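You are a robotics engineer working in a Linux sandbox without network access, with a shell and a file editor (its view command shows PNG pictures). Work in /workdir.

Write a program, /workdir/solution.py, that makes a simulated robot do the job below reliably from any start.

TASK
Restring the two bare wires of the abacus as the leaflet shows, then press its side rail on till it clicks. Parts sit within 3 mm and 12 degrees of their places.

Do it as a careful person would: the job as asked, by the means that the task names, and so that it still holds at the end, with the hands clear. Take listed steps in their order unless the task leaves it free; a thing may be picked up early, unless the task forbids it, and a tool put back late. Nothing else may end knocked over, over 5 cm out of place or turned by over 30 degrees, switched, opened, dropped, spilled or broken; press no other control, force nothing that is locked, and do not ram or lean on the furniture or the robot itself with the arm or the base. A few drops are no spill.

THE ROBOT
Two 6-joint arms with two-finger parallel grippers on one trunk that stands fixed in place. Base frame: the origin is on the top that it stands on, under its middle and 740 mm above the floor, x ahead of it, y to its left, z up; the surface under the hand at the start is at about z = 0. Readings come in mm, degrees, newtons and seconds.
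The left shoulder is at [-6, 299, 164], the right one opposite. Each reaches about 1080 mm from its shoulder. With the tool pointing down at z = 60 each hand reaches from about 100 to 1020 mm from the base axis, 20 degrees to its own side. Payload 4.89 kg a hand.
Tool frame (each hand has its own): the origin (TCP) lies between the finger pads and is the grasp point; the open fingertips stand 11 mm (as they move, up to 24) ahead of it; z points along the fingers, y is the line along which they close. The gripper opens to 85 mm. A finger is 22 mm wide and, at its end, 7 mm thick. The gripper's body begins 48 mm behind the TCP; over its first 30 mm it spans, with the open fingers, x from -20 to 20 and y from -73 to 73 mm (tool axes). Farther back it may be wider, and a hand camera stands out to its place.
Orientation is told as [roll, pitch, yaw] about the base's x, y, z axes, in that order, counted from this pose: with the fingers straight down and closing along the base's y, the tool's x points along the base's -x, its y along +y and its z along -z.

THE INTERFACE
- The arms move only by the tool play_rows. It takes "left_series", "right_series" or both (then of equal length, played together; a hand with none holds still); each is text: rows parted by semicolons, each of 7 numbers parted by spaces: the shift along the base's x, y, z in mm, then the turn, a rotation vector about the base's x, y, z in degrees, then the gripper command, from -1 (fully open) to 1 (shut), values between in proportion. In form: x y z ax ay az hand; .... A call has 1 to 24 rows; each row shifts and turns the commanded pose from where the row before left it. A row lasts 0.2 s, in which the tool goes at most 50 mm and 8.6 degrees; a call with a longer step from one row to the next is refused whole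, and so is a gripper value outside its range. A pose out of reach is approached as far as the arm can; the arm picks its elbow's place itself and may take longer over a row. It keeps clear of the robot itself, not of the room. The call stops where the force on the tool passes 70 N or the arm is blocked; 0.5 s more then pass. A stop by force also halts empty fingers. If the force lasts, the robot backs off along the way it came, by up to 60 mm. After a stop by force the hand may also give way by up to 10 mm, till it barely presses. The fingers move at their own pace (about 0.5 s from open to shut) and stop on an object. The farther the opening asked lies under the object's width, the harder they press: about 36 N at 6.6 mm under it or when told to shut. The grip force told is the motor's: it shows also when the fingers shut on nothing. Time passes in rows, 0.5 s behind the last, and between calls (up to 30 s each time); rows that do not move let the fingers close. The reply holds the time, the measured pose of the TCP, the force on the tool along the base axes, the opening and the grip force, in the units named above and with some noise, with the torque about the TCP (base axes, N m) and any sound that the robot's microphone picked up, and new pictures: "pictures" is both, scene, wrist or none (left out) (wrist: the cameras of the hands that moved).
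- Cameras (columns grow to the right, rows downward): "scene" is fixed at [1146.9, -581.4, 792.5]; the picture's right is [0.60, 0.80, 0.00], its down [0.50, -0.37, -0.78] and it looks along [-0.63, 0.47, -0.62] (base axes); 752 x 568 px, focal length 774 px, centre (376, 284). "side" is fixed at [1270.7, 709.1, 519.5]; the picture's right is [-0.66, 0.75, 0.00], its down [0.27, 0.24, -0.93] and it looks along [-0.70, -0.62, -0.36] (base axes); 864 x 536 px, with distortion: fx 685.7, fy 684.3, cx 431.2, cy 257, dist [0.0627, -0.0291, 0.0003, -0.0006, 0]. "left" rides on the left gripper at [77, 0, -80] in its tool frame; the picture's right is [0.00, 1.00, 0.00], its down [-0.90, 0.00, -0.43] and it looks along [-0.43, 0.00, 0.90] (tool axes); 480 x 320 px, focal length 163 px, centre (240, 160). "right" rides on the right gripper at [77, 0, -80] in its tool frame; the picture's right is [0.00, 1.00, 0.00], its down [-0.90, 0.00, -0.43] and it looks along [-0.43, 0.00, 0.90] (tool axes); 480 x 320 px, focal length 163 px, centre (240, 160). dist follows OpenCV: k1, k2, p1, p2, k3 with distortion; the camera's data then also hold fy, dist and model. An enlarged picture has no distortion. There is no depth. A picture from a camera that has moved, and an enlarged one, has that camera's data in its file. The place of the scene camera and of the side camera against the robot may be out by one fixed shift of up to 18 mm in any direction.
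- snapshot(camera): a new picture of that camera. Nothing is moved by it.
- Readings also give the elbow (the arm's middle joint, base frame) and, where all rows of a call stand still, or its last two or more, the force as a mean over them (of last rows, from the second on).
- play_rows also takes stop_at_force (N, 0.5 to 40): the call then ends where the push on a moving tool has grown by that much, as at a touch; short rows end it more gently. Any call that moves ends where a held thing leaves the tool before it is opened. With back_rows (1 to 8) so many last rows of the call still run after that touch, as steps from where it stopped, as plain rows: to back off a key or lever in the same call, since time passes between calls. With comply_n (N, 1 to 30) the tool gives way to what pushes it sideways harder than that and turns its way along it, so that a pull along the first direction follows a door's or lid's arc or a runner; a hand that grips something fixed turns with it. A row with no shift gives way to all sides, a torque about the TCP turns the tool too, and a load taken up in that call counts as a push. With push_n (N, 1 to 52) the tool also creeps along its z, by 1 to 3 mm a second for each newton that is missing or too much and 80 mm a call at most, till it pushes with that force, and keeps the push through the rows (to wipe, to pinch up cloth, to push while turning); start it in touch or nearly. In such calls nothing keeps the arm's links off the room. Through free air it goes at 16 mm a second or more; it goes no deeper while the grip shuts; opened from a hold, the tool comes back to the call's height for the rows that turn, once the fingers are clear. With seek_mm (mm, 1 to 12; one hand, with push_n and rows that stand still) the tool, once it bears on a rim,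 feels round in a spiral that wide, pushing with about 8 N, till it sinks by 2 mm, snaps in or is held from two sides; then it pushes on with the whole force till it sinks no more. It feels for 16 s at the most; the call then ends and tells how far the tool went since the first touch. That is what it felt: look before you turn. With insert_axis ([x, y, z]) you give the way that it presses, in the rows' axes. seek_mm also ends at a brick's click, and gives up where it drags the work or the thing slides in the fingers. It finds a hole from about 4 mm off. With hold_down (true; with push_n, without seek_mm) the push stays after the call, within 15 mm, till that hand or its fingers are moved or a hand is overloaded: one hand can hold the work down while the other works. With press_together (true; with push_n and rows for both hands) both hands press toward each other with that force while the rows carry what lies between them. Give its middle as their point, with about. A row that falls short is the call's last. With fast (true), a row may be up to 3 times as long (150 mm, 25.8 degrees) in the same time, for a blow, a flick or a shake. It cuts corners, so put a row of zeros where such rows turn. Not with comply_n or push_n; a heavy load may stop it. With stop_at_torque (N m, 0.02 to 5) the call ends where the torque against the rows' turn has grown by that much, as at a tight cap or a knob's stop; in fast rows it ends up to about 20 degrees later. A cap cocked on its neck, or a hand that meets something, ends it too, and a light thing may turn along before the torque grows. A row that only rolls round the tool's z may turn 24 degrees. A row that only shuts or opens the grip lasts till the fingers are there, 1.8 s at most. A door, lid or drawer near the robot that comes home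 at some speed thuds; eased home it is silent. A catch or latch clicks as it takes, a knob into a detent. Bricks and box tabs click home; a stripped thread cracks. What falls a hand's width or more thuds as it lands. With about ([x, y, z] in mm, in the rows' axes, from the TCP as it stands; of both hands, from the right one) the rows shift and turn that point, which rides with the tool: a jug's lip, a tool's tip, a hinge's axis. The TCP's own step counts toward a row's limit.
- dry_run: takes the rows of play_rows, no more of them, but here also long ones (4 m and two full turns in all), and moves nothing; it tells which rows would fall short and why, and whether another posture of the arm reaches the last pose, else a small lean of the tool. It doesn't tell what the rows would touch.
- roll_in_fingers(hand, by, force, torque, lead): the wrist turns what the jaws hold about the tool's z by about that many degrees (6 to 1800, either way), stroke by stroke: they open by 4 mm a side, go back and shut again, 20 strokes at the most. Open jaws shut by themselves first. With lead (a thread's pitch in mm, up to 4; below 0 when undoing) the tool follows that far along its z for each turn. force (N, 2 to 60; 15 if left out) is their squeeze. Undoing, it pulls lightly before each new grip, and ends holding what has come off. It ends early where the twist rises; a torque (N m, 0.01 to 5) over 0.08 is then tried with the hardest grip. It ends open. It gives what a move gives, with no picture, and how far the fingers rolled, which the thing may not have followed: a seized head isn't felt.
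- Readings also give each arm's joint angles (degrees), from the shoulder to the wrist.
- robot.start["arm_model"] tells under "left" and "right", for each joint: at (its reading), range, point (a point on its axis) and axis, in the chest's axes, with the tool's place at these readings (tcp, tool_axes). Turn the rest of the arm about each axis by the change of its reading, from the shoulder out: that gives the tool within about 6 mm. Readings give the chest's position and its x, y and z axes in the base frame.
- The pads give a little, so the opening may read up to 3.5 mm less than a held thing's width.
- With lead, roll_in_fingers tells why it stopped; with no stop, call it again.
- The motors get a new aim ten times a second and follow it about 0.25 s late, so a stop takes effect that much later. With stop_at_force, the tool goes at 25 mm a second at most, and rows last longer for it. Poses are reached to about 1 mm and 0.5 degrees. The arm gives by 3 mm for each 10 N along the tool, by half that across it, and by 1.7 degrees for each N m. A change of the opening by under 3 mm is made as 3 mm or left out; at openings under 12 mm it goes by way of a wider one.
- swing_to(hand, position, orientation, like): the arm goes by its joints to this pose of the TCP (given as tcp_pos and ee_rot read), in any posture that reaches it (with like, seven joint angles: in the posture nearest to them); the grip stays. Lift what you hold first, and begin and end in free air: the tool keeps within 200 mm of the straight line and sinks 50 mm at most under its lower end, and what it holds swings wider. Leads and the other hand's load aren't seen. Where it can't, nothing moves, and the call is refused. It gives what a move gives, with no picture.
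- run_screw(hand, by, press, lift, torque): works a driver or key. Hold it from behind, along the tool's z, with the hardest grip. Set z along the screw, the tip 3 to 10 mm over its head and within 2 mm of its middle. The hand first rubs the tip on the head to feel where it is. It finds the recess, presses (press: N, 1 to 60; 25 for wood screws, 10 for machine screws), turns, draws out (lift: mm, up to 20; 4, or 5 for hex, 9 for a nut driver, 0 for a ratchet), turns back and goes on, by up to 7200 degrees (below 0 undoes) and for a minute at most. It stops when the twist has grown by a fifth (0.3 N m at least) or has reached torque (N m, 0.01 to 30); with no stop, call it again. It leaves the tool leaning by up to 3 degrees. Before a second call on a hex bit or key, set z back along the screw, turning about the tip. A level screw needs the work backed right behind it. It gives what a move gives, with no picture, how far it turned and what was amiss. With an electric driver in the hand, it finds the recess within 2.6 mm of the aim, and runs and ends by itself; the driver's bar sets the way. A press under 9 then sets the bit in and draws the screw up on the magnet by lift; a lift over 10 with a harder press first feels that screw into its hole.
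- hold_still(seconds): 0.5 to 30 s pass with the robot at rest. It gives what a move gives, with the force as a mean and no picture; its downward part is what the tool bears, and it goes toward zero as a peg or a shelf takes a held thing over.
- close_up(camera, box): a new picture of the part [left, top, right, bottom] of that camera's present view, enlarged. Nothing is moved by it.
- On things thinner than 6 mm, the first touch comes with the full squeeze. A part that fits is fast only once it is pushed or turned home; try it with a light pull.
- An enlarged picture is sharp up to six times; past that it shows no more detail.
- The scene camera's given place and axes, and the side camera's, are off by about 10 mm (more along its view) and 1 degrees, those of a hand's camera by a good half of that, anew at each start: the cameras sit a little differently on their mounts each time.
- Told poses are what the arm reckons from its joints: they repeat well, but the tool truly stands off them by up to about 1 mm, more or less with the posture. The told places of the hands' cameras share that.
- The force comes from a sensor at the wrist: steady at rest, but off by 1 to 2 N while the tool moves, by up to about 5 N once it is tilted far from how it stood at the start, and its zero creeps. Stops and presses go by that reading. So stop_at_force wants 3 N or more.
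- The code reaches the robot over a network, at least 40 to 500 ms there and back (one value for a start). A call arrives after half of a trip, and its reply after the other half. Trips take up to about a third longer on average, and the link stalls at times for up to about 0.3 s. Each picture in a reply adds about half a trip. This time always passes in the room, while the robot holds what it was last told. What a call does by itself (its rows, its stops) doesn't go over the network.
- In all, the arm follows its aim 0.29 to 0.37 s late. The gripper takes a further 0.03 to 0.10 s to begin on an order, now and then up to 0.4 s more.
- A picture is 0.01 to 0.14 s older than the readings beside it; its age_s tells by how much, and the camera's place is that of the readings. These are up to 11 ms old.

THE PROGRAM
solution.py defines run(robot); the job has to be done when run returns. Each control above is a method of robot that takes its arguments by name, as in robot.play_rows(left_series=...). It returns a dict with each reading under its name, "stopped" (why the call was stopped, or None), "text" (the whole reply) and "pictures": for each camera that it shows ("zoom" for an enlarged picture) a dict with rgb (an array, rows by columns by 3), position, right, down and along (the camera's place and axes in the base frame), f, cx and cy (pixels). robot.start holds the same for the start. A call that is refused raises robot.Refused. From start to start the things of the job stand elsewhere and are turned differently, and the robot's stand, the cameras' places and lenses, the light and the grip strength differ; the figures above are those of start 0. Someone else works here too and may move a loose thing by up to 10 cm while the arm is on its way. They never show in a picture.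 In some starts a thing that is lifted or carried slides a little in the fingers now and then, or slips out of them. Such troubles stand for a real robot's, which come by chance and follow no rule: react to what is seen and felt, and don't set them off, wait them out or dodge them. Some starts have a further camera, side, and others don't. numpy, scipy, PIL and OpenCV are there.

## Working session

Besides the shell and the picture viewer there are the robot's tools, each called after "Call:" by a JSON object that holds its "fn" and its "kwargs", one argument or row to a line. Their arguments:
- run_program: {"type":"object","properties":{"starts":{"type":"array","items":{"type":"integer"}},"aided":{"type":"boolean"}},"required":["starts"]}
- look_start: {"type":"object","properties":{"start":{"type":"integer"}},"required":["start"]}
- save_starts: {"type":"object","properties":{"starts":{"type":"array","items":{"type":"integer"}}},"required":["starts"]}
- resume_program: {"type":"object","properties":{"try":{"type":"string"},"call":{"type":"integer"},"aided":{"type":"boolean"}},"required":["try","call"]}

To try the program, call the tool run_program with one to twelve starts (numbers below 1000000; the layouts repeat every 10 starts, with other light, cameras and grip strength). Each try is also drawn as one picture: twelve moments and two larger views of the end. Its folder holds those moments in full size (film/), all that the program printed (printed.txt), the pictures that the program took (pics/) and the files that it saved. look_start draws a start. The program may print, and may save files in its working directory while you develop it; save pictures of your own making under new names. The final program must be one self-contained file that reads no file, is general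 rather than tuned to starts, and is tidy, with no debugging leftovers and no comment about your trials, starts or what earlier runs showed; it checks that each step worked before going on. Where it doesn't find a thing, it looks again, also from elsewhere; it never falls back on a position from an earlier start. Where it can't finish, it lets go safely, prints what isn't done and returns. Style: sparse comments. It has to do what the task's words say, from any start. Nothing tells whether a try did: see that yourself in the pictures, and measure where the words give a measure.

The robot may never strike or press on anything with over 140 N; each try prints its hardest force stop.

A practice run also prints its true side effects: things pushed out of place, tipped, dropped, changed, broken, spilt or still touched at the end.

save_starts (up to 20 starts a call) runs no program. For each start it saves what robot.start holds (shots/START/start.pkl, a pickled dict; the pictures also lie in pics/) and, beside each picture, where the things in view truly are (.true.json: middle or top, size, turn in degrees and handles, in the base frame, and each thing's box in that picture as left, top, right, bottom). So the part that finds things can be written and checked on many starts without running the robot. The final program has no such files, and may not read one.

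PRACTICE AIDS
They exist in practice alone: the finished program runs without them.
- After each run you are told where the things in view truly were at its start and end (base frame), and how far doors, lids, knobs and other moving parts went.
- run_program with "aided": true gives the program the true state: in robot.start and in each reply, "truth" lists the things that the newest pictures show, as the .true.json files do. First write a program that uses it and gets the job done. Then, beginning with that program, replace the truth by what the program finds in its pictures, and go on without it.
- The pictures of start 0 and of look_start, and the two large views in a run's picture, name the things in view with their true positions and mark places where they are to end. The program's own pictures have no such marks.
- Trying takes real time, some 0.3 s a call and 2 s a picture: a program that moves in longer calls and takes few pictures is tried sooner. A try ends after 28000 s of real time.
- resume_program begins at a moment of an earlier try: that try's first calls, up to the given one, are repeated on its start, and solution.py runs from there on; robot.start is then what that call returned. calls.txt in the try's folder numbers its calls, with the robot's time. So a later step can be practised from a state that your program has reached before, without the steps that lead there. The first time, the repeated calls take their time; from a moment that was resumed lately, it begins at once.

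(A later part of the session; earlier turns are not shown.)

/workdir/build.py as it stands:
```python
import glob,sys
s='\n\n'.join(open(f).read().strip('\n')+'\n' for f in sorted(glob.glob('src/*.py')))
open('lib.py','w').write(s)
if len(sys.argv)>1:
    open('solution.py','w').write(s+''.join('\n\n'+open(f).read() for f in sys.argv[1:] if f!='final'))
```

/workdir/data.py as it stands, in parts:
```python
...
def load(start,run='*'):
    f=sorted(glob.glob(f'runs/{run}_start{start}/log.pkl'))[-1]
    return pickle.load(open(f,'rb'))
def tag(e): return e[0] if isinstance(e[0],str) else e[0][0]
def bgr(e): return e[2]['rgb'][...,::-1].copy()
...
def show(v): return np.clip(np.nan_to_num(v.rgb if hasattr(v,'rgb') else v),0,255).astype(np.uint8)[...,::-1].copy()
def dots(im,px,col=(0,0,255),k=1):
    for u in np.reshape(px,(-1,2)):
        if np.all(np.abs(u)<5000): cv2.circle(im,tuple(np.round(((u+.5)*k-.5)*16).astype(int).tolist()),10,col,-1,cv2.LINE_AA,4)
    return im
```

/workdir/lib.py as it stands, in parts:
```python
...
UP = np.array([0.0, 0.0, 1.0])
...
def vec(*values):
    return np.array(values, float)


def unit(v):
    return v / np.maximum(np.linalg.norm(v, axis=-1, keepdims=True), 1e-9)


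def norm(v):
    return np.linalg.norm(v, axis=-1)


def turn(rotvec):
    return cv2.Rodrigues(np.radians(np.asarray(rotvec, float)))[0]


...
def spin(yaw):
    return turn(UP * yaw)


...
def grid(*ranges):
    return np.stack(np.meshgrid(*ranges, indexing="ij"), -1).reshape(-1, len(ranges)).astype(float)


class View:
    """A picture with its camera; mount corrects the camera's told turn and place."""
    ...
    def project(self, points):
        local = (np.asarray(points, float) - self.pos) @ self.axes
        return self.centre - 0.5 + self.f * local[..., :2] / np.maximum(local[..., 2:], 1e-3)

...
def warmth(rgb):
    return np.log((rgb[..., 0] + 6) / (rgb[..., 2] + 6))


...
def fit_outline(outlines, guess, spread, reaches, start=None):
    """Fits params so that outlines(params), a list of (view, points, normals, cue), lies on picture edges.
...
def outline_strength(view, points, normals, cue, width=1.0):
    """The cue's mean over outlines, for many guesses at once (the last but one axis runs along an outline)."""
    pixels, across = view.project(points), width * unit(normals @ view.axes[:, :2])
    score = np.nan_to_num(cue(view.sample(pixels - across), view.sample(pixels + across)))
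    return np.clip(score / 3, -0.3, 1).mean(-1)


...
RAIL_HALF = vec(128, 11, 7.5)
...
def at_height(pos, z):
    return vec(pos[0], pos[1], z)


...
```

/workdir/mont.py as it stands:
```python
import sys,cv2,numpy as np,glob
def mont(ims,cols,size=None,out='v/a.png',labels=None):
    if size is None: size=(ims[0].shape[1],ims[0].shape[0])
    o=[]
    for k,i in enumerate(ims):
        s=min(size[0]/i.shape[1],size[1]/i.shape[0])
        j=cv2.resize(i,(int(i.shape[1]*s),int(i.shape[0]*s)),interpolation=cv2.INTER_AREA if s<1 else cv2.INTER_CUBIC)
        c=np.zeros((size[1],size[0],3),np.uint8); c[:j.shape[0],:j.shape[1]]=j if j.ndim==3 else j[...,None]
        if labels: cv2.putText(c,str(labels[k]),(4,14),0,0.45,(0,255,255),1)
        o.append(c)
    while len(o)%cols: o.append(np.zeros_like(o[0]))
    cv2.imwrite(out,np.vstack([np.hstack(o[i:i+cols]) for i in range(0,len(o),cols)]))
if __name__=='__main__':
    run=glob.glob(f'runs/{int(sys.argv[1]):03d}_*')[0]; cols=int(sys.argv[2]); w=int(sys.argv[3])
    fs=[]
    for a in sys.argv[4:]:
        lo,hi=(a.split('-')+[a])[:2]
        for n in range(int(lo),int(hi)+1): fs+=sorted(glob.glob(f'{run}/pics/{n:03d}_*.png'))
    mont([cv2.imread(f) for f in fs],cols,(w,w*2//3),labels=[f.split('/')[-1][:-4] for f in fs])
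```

View /workdir/v/a.png

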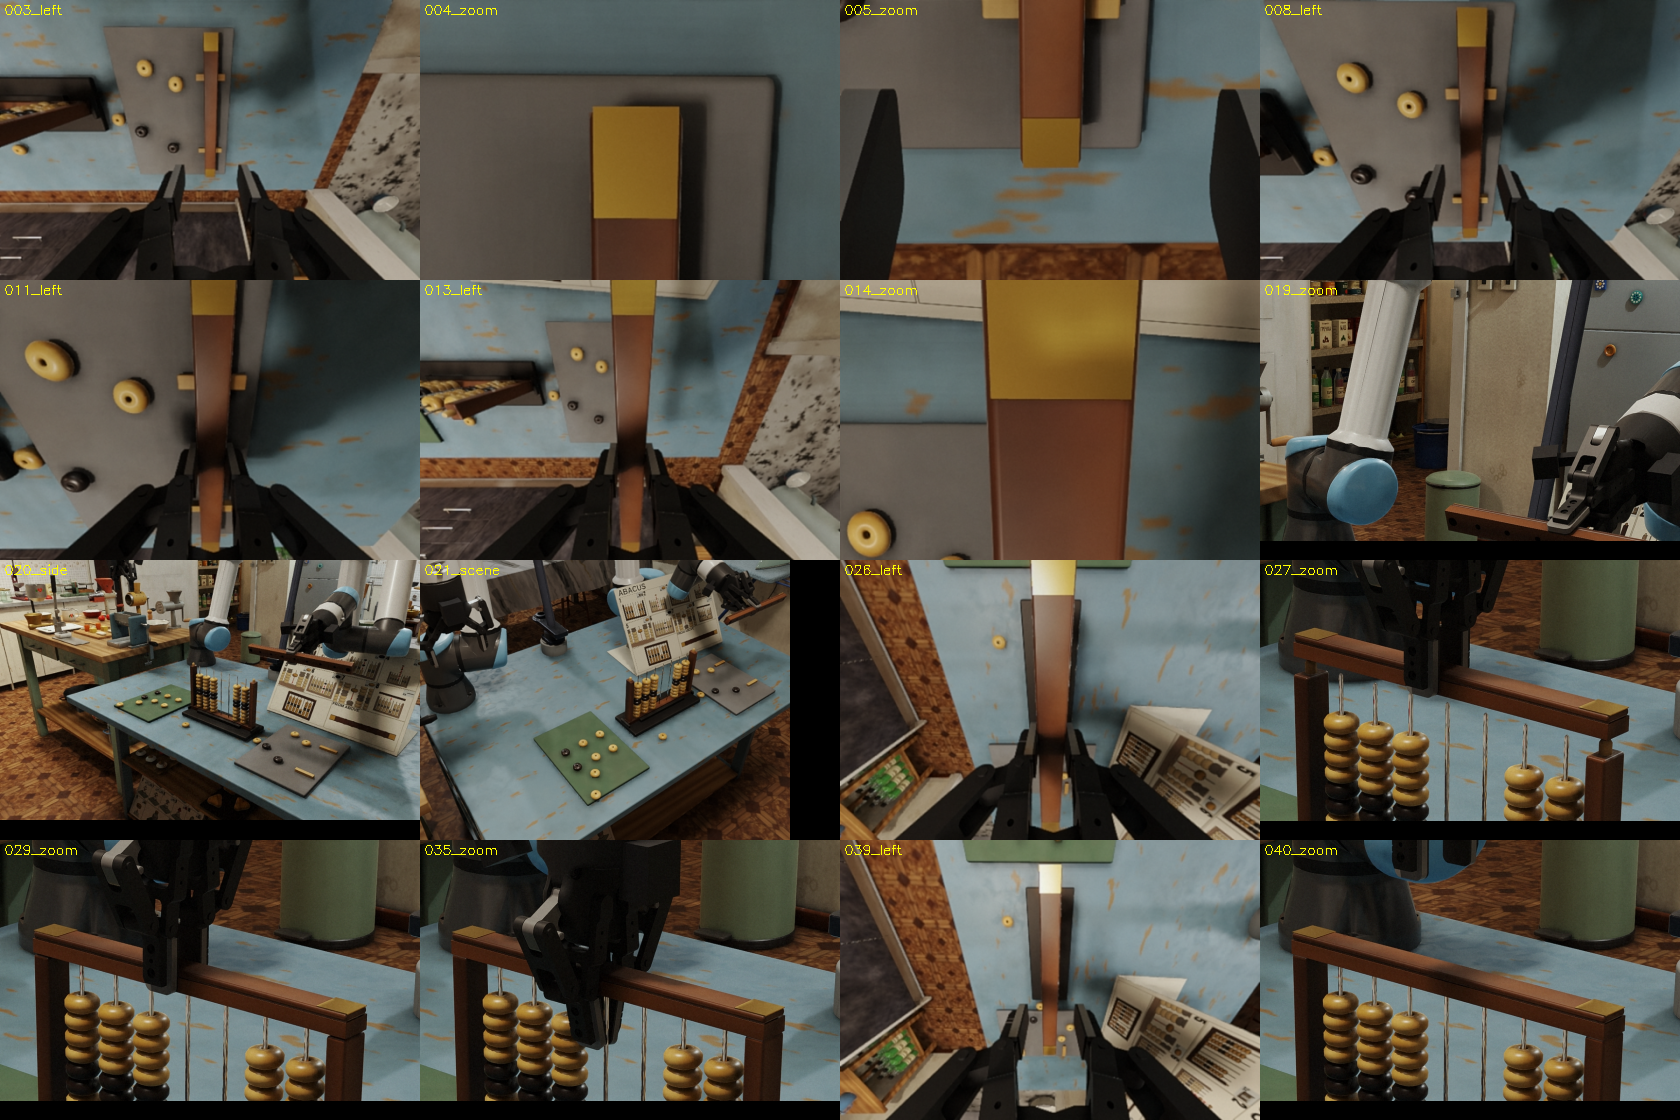

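```bash
cd /workdir
cat > t_v.py <<'E'
from data import *
ims=[];lab=[]
for s in range(20,30):
    L=[e for e in load(s) if tag(e) in('rail','railend')]
    print(s,[(tag(e),e[1],np.round(e[2]['position']).tolist()) for e in L],L[0][0][1]['centre'],L[0][0][1]['yaw'],L[0][0][1]['tilt'])
    ims+=[bgr(e) for e in L]
mont(ims,len(L)*2 if len(L)<5 else len(L),(270,180))
E
python3 t_v.py
```

```text
20 [('rail', 'left', [509.0, 369.0, 330.0]), ('railend', 'left', [509.0, 368.0, 330.0]), ('railend', 'left', [509.0, 368.0, 330.0]), ('rail', 'left', [508.0, 468.0, 330.0]), ('railend', 'left', [508.0, 468.0, 330.0]), ('railend', 'left', [508.0, 468.0, 330.0])] [525.0, 419.0, 26.0] 180.0 0
21 [('rail', 'left', [490.0, 442.0, 331.0]), ('railend', 'left', [490.0, 442.0, 331.0]), ('railend', 'left', [490.0, 442.0, 331.0]), ('rail', 'left', [490.0, 542.0, 330.0]), ('railend', 'left', [490.0, 542.0, 330.0]), ('railend', 'left', [490.0, 542.0, 330.0])] [506.0, 493.0, 17.0] 126.0 8
22 [('rail', 'left', [509.0, 168.0, 331.0]), ('railend', 'left', [509.0, 168.0, 331.0]), ('railend', 'left', [509.0, 168.0, 331.0]), ('rail', 'left', [509.0, 269.0, 331.0]), ('railend', 'left', [509.0, 269.0, 331.0]), ('railend', 'left', [509.0, 269.0, 331.0])] [525.0, 219.0, 26.0] -180.0 0
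23 [('rail', 'left', [528.0, 255.0, 330.0]), ('railend', 'left', [528.0, 255.0, 330.0]), ('railend', 'left', [528.0, 255.0, 330.0]), ('rail', 'left', [528.0, 354.0, 331.0]), ('railend', 'left', [528.0, 354.0, 331.0]), ('railend', 'left', [528.0, 354.0, 331.0])] [544.0, 303.0, 12.0] 163.0 28
24 [('rail', 'left', [613.0, 240.0, 331.0]), ('railend', 'left', [613.0, 240.0, 331.0]), ('railend', 'left', [613.0, 240.0, 330.0]), ('rail', 'left', [613.0, 340.0, 331.0]), ('railend', 'left', [613.0, 340.0, 331.0]), ('railend', 'left', [613.0, 340.0, 331.0])] [630.0, 291.0, 16.0] 138.0 5
25 [('rail', 'left', [411.0, 328.0, 331.0]), ('railend', 'left', [411.0, 328.0, 331.0]), ('railend', 'left', [411.0, 328.0, 331.0]), ('rail', 'left', [411.0, 429.0, 330.0]), ('railend', 'left', [411.0, 429.0, 330.0]), ('railend', 'left', [411.0, 429.0, 330.0])] [427.0, 379.0, 18.0] 84.0 0
26 [('rail', 'left', [560.0, 270.0, 330.0]), ('railend', 'left', [560.0, 270.0, 330.0]), ('railend', 'left', [560.0, 270.0, 330.0]), ('rail', 'left', [561.0, 370.0, 331.0]), ('railend', 'left', [561.0, 370.0, 331.0]), ('railend', 'left', [561.0, 370.0, 331.0])] [576.0, 319.0, 15.0] 89.0 3
27 [('rail', 'left', [504.0, 184.0, 329.0]), ('railend', 'left', [504.0, 184.0, 330.0]), ('railend', 'left', [504.0, 184.0, 329.0]), ('rail', 'left', [505.0, 284.0, 330.0]), ('railend', 'left', [505.0, 284.0, 330.0]), ('railend', 'left', [505.0, 284.0, 330.0])] [523.0, 234.0, 23.0] -163.0 3
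28 [('rail', 'left', [568.0, 496.0, 331.0]), ('railend', 'left', [568.0, 496.0, 331.0]), ('railend', 'left', [568.0, 496.0, 331.0]), ('rail', 'left', [567.0, 597.0, 331.0]), ('railend', 'left', [567.0, 597.0, 331.0]), ('railend', 'left', [567.0, 597.0, 331.0])] [583.0, 547.0, 8.0] -177.0 0
29 [('rail', 'left', [491.0, 269.0, 330.0]), ('railend', 'left', [491.0, 269.0, 330.0]), ('railend', 'left', [491.0, 269.0, 330.0]), ('rail', 'left', [492.0, 369.0, 330.0]), ('railend', 'left', [492.0, 369.0, 330.0]), ('railend', 'left', [492.0, 369.0, 330.0])] [509.0, 318.0, 17.0] -109.0 12
```

View /workdir/v/a.png

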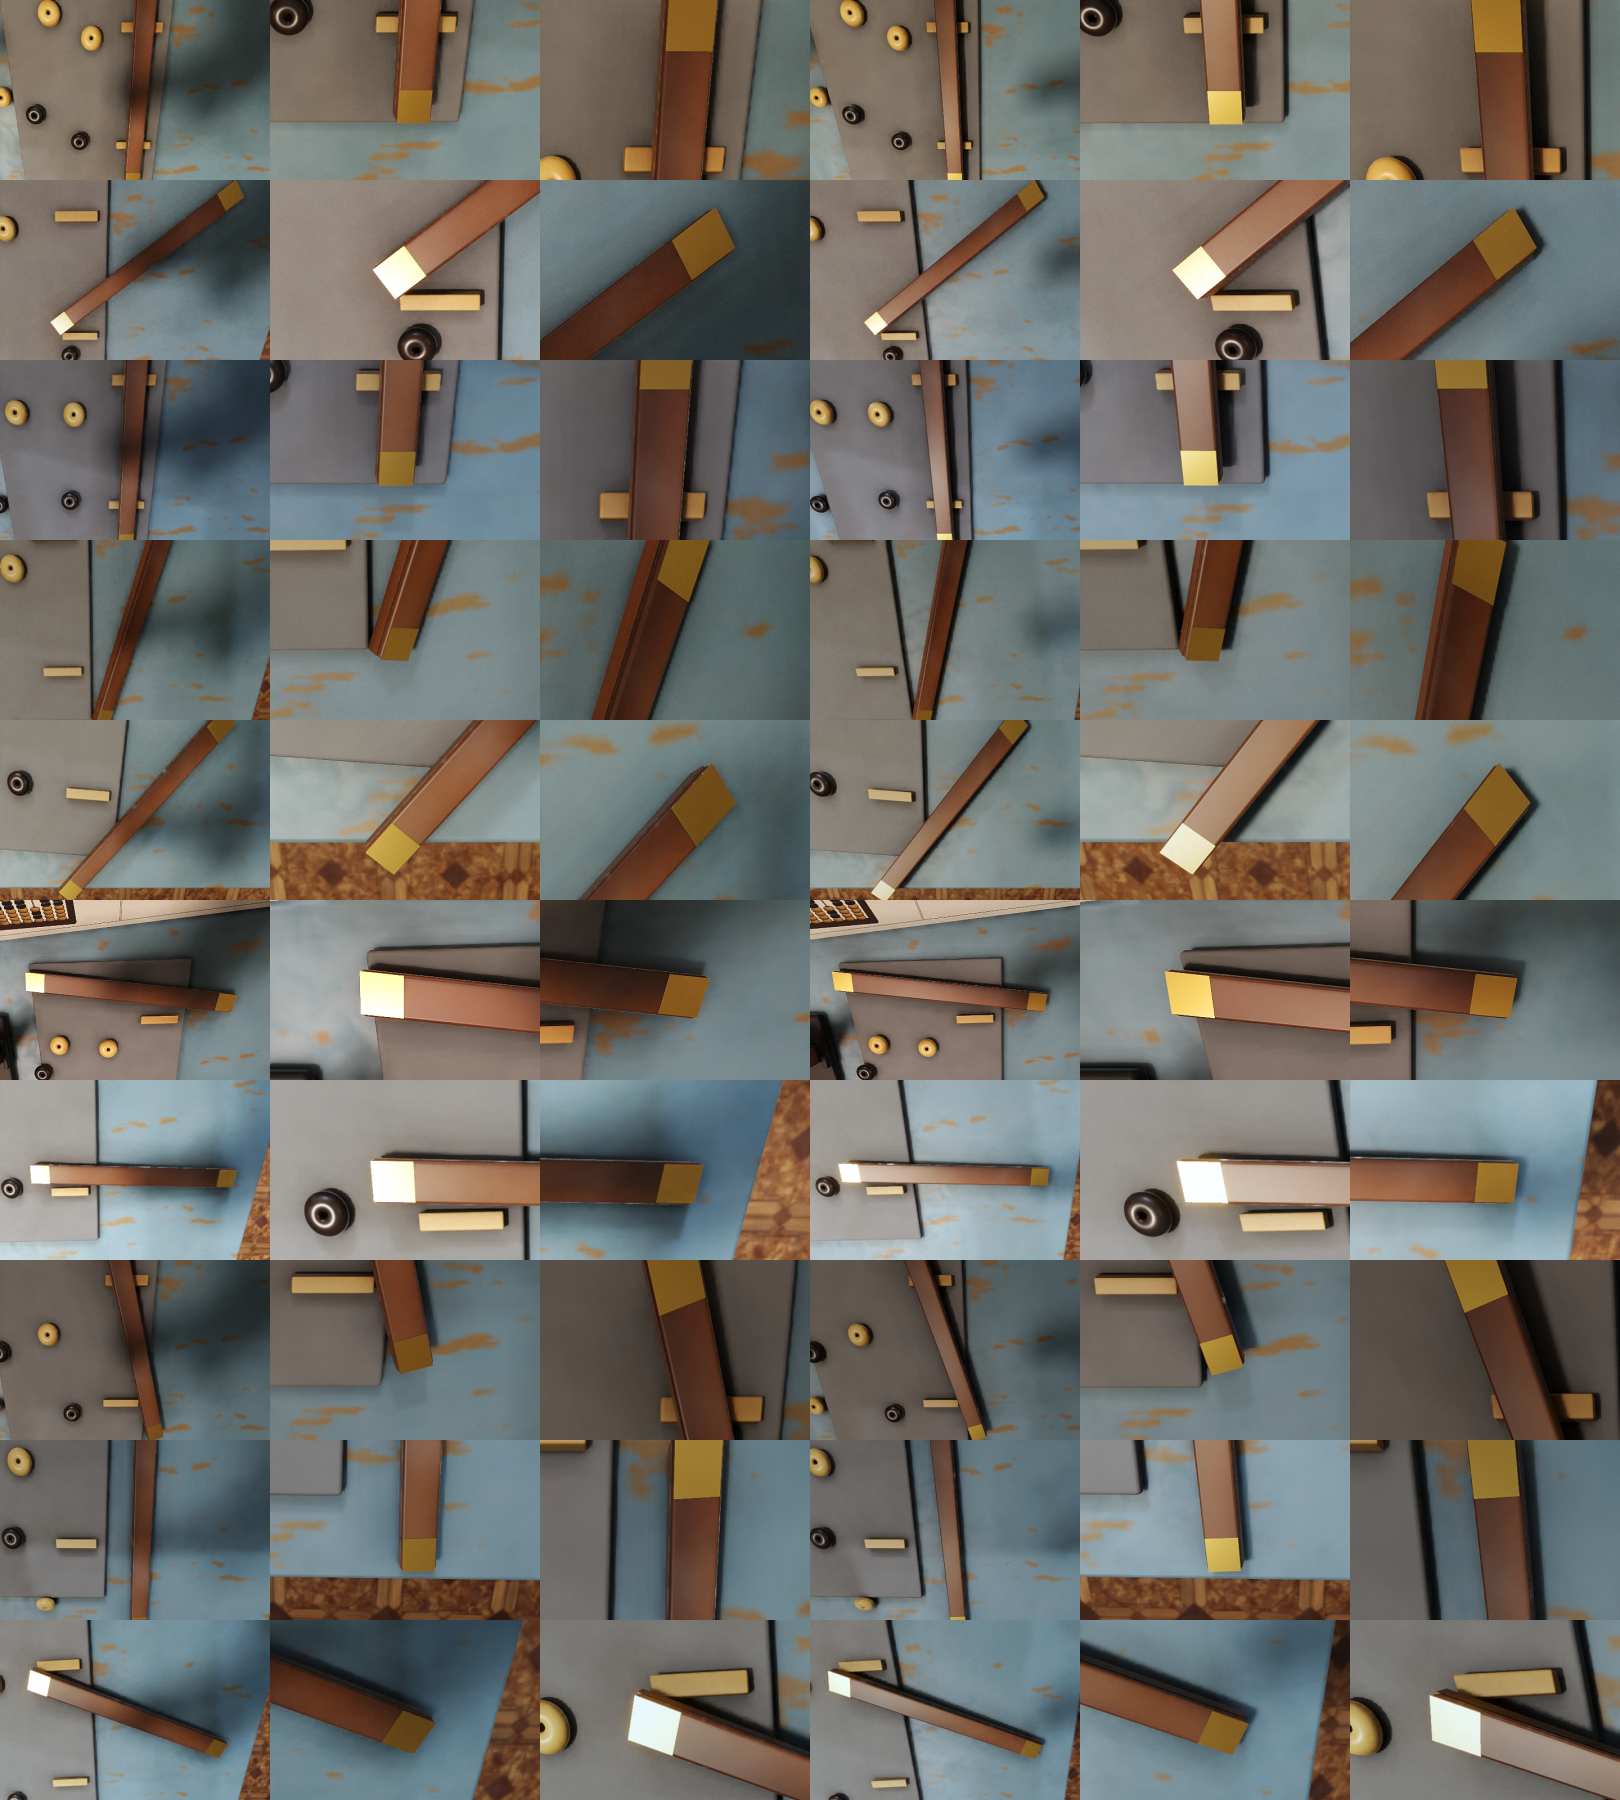

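```bash
cd /workdir && cat > src/37_rail.py <<'E'
PLATE_HALF = vec(12.75, 10)
PLATE_AT = RAIL_HALF[0] - PLATE_HALF[0]


def wood_cue(inner, outer):
    return (warmth(inner) - warmth(outer)) / 0.15


def brass_cue(inner, outer):
    step = np.log((inner + 6) / (outer + 6))
    return (1.7 * step[..., 1] - 0.7 * step[..., 2]) / 0.2


def plate_outline(view, centre, axes):
    """The four edges of a brass plate with this centre, on a rail with these axes."""
    normals = np.repeat([(1, 0), (-1, 0), (0, 1), (0, -1)], 9, 0)
    along = np.tile(np.linspace(-0.8, 0.8, 9), 4)[:, None] * normals[:, ::-1]
    points = centre + (normals + along) * PLATE_HALF @ axes[:, :2].T
    return view, points, square_to_sight(view, points, normals[:, ::-1] @ axes[:, :2].T, normals @ axes[:, :2].T), brass_cue


def square_to_sight(view, points, edges, outward):
    """The normals of edges as the view sees them, on their outward side."""
    normals = unit(np.cross(points - view.pos, edges))
    return normals * np.sign(np.sum(normals * outward, -1, keepdims=True))


def rail_sides(view, top, axes, reach=(-100, 100)):
    """The rail's two long silhouettes; top is the middle of its upper face."""
    along = np.repeat(np.arange(*reach, 3.0), 2)[:, None]
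    spine = top - RAIL_HALF[2] * axes[:, 2] + along * axes[:, 0]
    normals = square_to_sight(view, spine, axes[:, 0], np.resize([1, -1], along.shape) * axes[:, 1])
    corners = np.sign(normals @ axes) * (RAIL_HALF - 1) * [0, 1, 1]
    return view, spine + corners @ axes.T + normals, normals, wood_cue


def rail_outlines(view, top, axes, ends=(-1, 1)):
    return [rail_sides(view, top, axes)] + [plate_outline(view, top + end * PLATE_AT * axes[:, 0], axes) for end in ends]


def fit_rail(sightings, top, axes, spread, reaches):
    """Refines the rail's pose from (view, end) pairs; also gives how much of its sides and of its plates shows."""
    def outlines(p):
        return [outline for view, end in sightings
                for outline in rail_outlines(view, top + axes @ p[:3], axes @ turn(p[3:]), [end])]

    p, shares = fit_outline(outlines, np.zeros(6), spread, reaches)
    return top + axes @ p[:3], axes @ turn(p[3:]), shares.reshape(-1, 2).mean(0)


def locate_rail(sightings, top, axes):
    """The rail's pose from two views of each end, with the rail near the given pose."""
    plates, steps = [], np.arange(-15, 16, 1.5)
    for end in (-1, 1):
        guess = top + end * PLATE_AT * axes[:, 0]
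        shifts = grid(steps, steps, np.arange(12, 60, 2) - guess[2])
        score = 0
        for view in (view for view, shown in sightings if shown == end):
            _, points, normals, cue = plate_outline(view, guess, axes)
            score = score + outline_strength(view, points + shifts[:, None], normals, cue, 3.5)
        plates.append(guess + shifts[score.argmax()])
    top, length = np.mean(plates, 0), unit(plates[1] - plates[0])
    level = np.column_stack([length, unit(np.cross(UP, length)), np.cross(length, unit(np.cross(UP, length)))])
    axes = max((level @ turn([roll, 0, 0]) for roll in range(-45, 46, 3)),
               key=lambda axes: sum(outline_strength(*rail_sides(view, top, axes), 3) for view, _ in sightings))
    return fit_rail(sightings, top, axes, (2, 2, 2, 8, 2, 2), (6, 4, 2, 2))
E
python3 build.py && cat > t_rail.py <<'E'
from data import *
from lib import *
import lib,time,sys
M=pickle.load(open('mounts.pkl','rb'))
if len(sys.argv)>1:
    lib.PLATE_HALF=vec(*map(float,sys.argv[1:3])); lib.PLATE_AT=float(sys.argv[3])-lib.PLATE_HALF[0]
ims=[];rng=np.random.default_rng(0)
for s in range(20,30):
    L=[e for e in load(s) if tag(e)=='railend']; t=L[0][0][1]
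    c=np.array(t['centre']); A=spin(t['yaw'])
    S=[]
    for e in L:
        v=View(e[2],M[s,e[1]]); S.append((v,min((-1,1),key=lambda k:norm(v.project(c+k*115*A[:,0])-[240,160]))))
    t0=time.time()
    top,ax,sh=locate_rail(S,at_height(c+rng.normal(0,3,3),25),spin(t['yaw']+rng.normal(0,1.5)))
    print(s,top-7.5*ax[:,2]-c,Rotation.from_matrix(ax).as_euler('xyz',degrees=True),t['yaw'],t['tilt'],sh,'%.1f'%(time.time()-t0))
    for v,e in S[1:3]:
        im=cv2.resize(show(v),None,fx=2,fy=2)
        for o in rail_outlines(v,top,ax,[e]): dots(im,v.project(o[1]),k=2)
        u=np.clip((v.project(top+e*105*ax[:,0])*2).astype(int),160,[800,480]); ims.append(im[u[1]-160:u[1]+160,u[0]-160:u[0]+160])
mont(ims,5)
E
python3 t_rail.py
```

```text
20 [ 1.54 -0.54 -1.77] [  8.54  -0.96 179.97] 180.0 0 [0.41 0.33] 0.2
21 [-0.59 -1.38  0.17] [ -7.94   3.88 125.87] 126.0 8 [0.39 0.49] 0.2
22 [ 1.95 -0.47 -2.79] [  -1.36    0.02 -179.99] -180.0 0 [0.63 0.4 ] 0.2
23 [ 0.75  0.09 -1.57] [ 31.07  -0.05 163.47] 163.0 28 [0.58 0.41] 0.2
24 [ 0.39 -1.62  0.58] [  3.96   3.37 137.57] 138.0 5 [0.36 0.5 ] 0.2
25 [ 0.35 -1.14  0.08] [-3.5  -0.39 84.45] 84.0 0 [0.62 0.55] 0.2
26 [2.34 1.38 1.83] [-5.22  3.83 88.81] 89.0 3 [0.43 0.31] 0.2
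27 [-1.02  0.67 -1.56] [  -1.67   -2.64 -162.84] -163.0 3 [0.58 0.36] 0.2
28 [ 1.3   1.4  -0.18] [  -7.8     0.08 -177.01] -177.0 0 [0.49 0.4 ] 0.2
29 [-0.98  0.65  1.16] [ -11.21   -3.62 -109.03] -109.0 12 [0.9  0.29] 0.2
```

View /workdir/v/a.png

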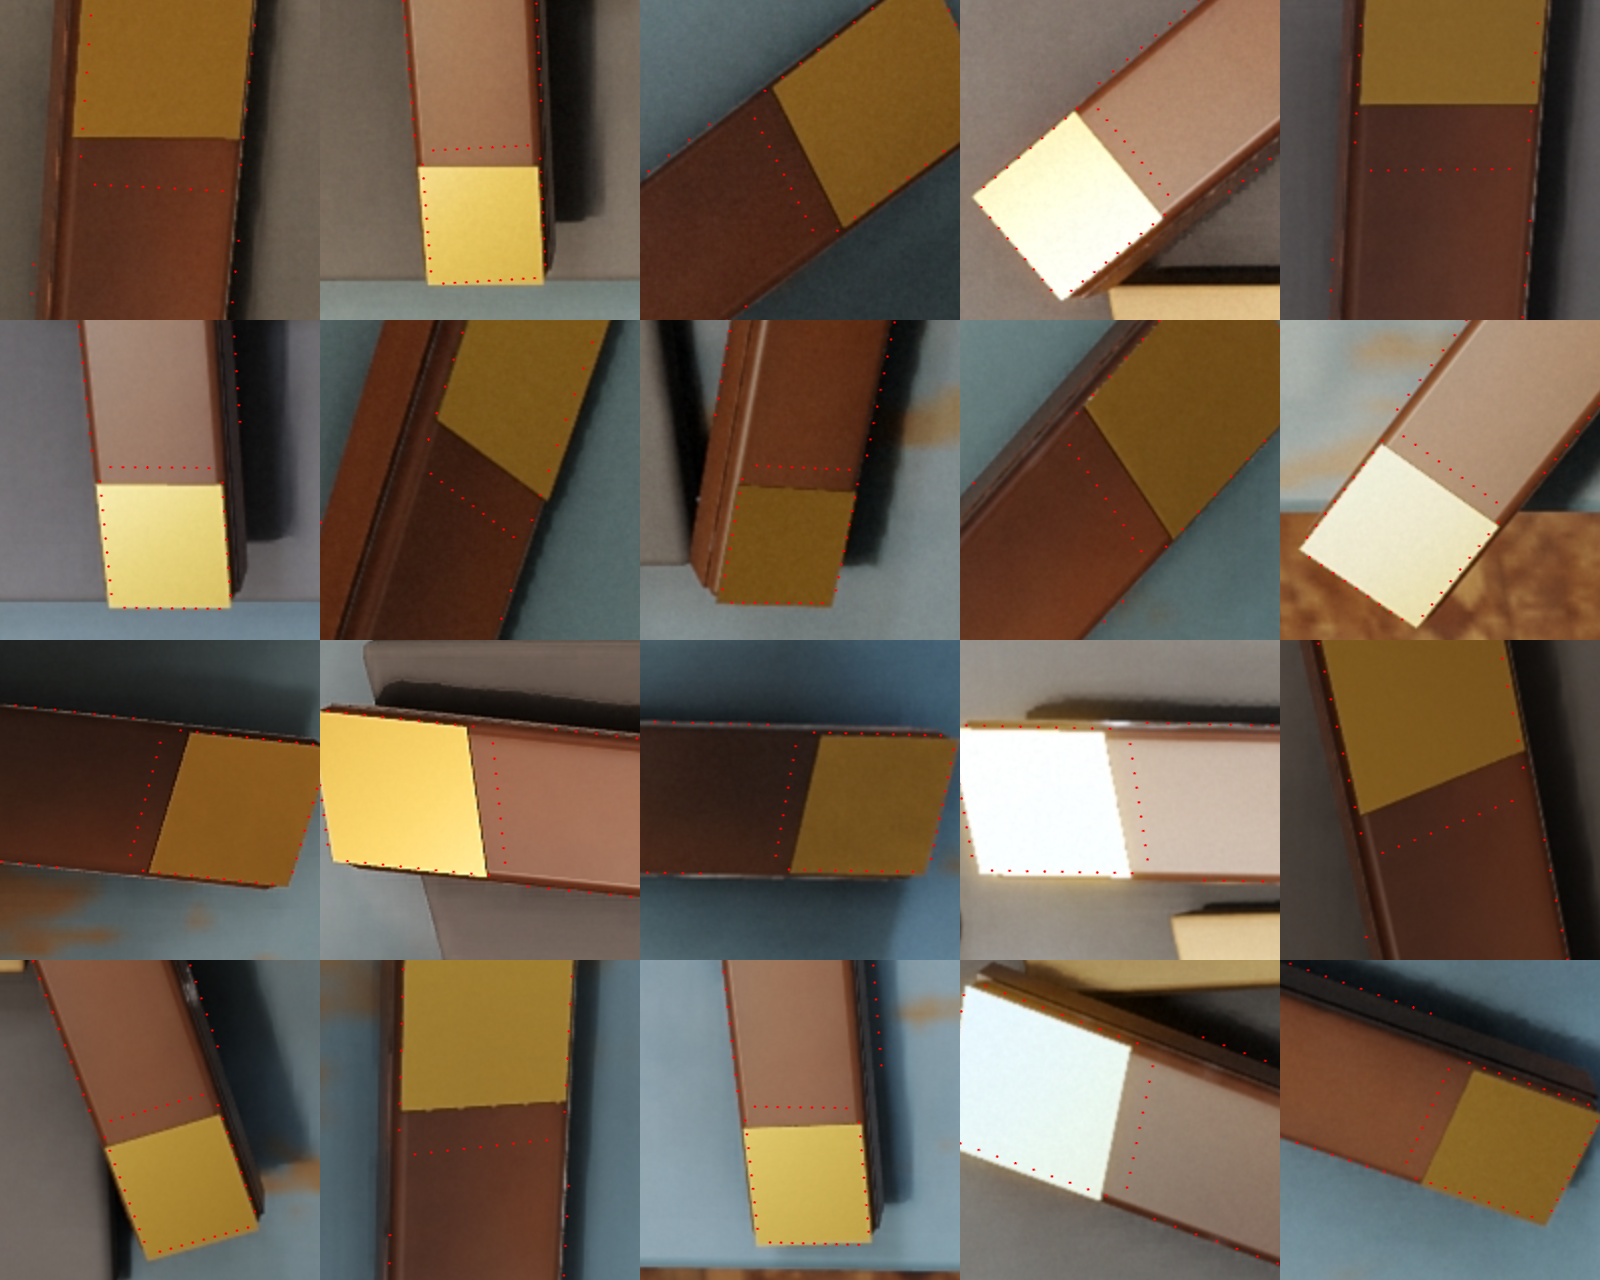

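```bash
cd /workdir && cat > t_v.py <<'E'
from data import *
from lib import *
import lib,time,sys
M=pickle.load(open('mounts.pkl','rb'))
lib.PLATE_HALF=vec(11,10.2); lib.PLATE_AT=117
for s in range(20,30):
    L=[e for e in load(s) if tag(e)=='railend']; t=L[0][0][1]
    c=np.array(t['centre']); A=spin(t['yaw'])
    S=[]
    for e in L:
        v=View(e[2],M[s,e[1]]); S.append((v,min((-1,1),key=lambda k:norm(v.project(c+k*115*A[:,0])-[240,160]))))
    top,ax,sh=locate_rail(S,at_height(c,25),A)
    def out(p):
        lib.PLATE_HALF=p[6:8]; R=ax@turn(p[3:6])
        return [plate_outline(v,top+ax@p[:3]+e*p[8]*R[:,0],R) for v,e in S]
    p,sh=fit_outline(out,[0]*6+[11,10.2,117],[3,3,3,15,3,3,1,1,2],(8,6,4,2,2))
    lib.PLATE_HALF=vec(11,10.2)
    R=ax@turn(p[3:6])
    print(s,top+ax@p[:3]-7.5*R[:,2]-c,Rotation.from_matrix(R).as_euler('xyz',degrees=True),t['tilt'],p[6:],sh)
E
python3 t_v.py
```

```text
20 [ 0.36  0.14 -1.5 ] [   0.97   -0.04 -179.96] 0 [ 10.93  10.35 117.08] [1.   1.   0.75 0.61]
21 [-0.72 -0.97 -0.33] [ -7.24   4.29 125.88] 8 [ 11.17  10.26 117.18] [1.   0.97 1.   0.92]
22 [ 0.67 -0.76 -0.84] [  2.08  -0.16 179.98] 0 [ 11.07  10.3  117.48] [1.   1.   0.86 0.87]
23 [ 0.81  0.19 -0.08] [ 27.51  -0.53 163.2 ] 28 [ 10.89  10.19 116.95] [0.75 1.   0.83 1.  ]
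24 [ 0.31 -1.32 -0.43] [  4.57   3.54 137.6 ] 5 [ 11.17  10.24 117.39] [1.   1.   1.   0.97]
25 [ 0.17 -0.92 -0.58] [ 0.12 -0.27 84.46] 0 [ 11.13  10.2  117.27] [1. 1. 1. 1.]
26 [2.2  1.01 0.93] [-0.09  3.38 88.91] 3 [ 11.18  10.22 117.19] [1.   0.97 1.   1.  ]
27 [-0.81  0.57  0.11] [   0.18   -3.04 -162.84] 3 [ 11.22  10.23 117.27] [0.69 1.   0.81 1.  ]
28 [ 1.08  0.42 -0.12] [   0.33    0.04 -177.  ] 0 [ 11.07  10.23 117.16] [1. 1. 1. 1.]
29 [-0.37  0.71  1.02] [ -12.19   -3.77 -108.96] 12 [ 11.09  10.16 117.09] [1.   1.   0.94 1.  ]
```

```bash
cd /workdir; tail -32 runs/005_start0/solution.py; tail -45 runs/005_start0/printed.txt | cut -c1-220
```

```text
        # zoom on world point P, span mm wide
        R=s.R(h); c=s.pos(h)+R@[77,0,-80]; d=R.T@(np.array(P,float)-c)
        z=d@[-.431,0,.9023]; u=240+163*d[1]/z; v=160+163*(d@[-.9023,0,-.431])/z
        w=min(480,max(80,163*span/z)); l=np.clip(u-w/2,0,480-w); t=np.clip(v-w/3,0,320-w*2/3)
        return s.zoom(h,[l,t,l+w,t+w*2/3],tag)
    def save(s): pickle.dump(s.log,open('log.pkl','wb'))
def run(robot):
    d=Dev(robot); h='left'
    d.go(h,[525,419,400]); d.go(h,[525,419,200],yawR(0),w=45)
    d.snap(h,'rail')
    d.aim(h,[405,419,33],60,'end'); d.aim(h,[645,419,33],60,'end')
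    d.go(h,[515,419,80]); d.snap(h,'rail')
    d.go(h,[515,419,42],hold=1)
    d.go(h,w=0,hold=3); d.snap(h,'held')
    d.go(h,[515,419,260]); d.snap(h,'held')
    d.zoom(h,[170,0,310,93],'held')
    d.go(h,[560,350,300],yawR(90))
    d.go(h,None,Rot.from_euler('y',-70,degrees=True).as_matrix()@yawR(90))
    d.zoom('side',[380,0,680,200]); d.snap('side'); d.snap('scene')
    d.go(h,None,yawR(90))
    d.go(h,[505,70,240]); 
    d.go(h,[505,70,210],hold=1); d.snap(h,'over')
    d.zoom('side',[380,170,550,280])
    d.go(h,[505,70,180],stop_at_force=4,step=3)
    d.zoom('side',[380,170,550,280])
    for f in (10,20,30,45):
        d.go(h,push_n=f,hold=6)
    d.zoom('side',[380,170,550,280])
    d.go(h,w=40,hold=3)
    d.go(h,[505,70,280]); d.snap(h,'done')
    d.zoom('side',[380,170,550,280])
    d.save()
  t2.7 l [525.2, 419.6, 400.2] [-0.2, 0.0, 0.0] F [-1.3, -0.5, 0.1] M [0.06, -0.19, 0.01] w 85.2 0.0  []
  t4.6 l [525.1, 418.2, 199.4] [0.1, 0.0, 0.0] F [-0.3, 0.1, 0.3] M [-0.01, -0.03, 0.03] w 45.2 0.1  []
  t6.2 l [514.7, 419.2, 80.5] [0.2, 0.0, 0.0] F [-1.1, -0.8, 0.1] M [0.14, -0.15, 0.02] w 45.2 0.0  []
  t7.4 l [514.7, 419.2, 41.2] [0.2, 0.0, 0.0] F [-0.7, -0.9, 0.4] M [0.13, -0.09, 0.02] w 45.2 0.0  []
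  t9.1 l [514.7, 419.2, 41.4] [0.1, -0.1, 0.0] F [-0.8, -0.4, 0.7] M [0.05, -0.1, 0.01] w 22.0 36.4  []
  t11.1 l [515.6, 419.3, 260.3] [0.2, 0.0, 0.0] F [-0.9, 0.2, -0.9] M [-0.02, -0.12, 0.01] w 22.0 36.1  []
  t14.4 l [560.0, 349.5, 299.5] [-0.1, 0.1, 90.0] F [-0.6, 0.2, -0.9] M [-0.01, -0.09, -0.02] w 22.0 35.7  []
  t16.9 l [559.3, 349.3, 299.5] [-69.8, 0.1, 90.1] F [-1.9, 1.1, -1.5] M [-0.16, -0.21, -0.08] w 22.0 35.3  []
  t19.7 l [559.8, 349.7, 300.0] [-0.2, -0.1, 89.9] F [-0.7, 0.1, -0.8] M [0.0, -0.09, 0.0] w 22.0 36.0  []
  t21.9 l [505.7, 69.0, 239.5] [-0.3, -0.1, 90.0] F [-0.4, 0.7, -0.6] M [-0.11, -0.06, 0.0] w 22.0 35.5  []
  t23.0 l [504.9, 71.1, 210.4] [-0.3, -0.1, 90.0] F [-0.9, 0.0, -0.3] M [0.0, -0.11, 0.01] w 22.0 35.7  []
  t25.1 l [505.1, 70.2, 199.0] [-0.1, 0.0, 90.0] F [-0.9, -0.3, 1.1] M [0.01, -0.06, 0.03] w 22.0 35.5 stopped in row 6 (left hand): the force  []
  t27.3 l [505.4, 70.0, 198.4] [0.0, 0.0, 90.0] F [-1.7, -0.1, 9.6] M [0.09, 0.06, 0.04] w 22.0 35.5  []
  t29.4 l [505.7, 70.1, 197.4] [-0.3, -0.1, 90.0] F [-2.4, -1.2, 18.2] M [0.19, 0.03, 0.03] w 22.0 35.9  ['heard: snap']
  t31.5 l [505.6, 70.0, 192.0] [-0.5, 0.0, 90.0] F [-2.7, 0.7, 26.7] M [0.01, 0.09, 0.02] w 22.0 35.4  []
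  t33.5 l [505.5, 71.2, 157.8] [-0.4, -0.3, 90.0] F [-1.9, 3.5, 15.0] M [0.21, -0.06, 0.07] w 20.8 28.5  []
  t35.8 l [505.4, 71.2, 157.8] [-0.4, -0.3, 90.0] F [-0.8, 0.0, -0.3] M [0.03, -0.11, 0.04] w 39.5 0.0  []
  t37.2 l [504.4, 69.3, 273.3] [-0.2, 0.1, 90.0] F [-0.4, 0.0, -0.9] M [-0.02, -0.06, -0.02] w 39.5 0.1  []
```

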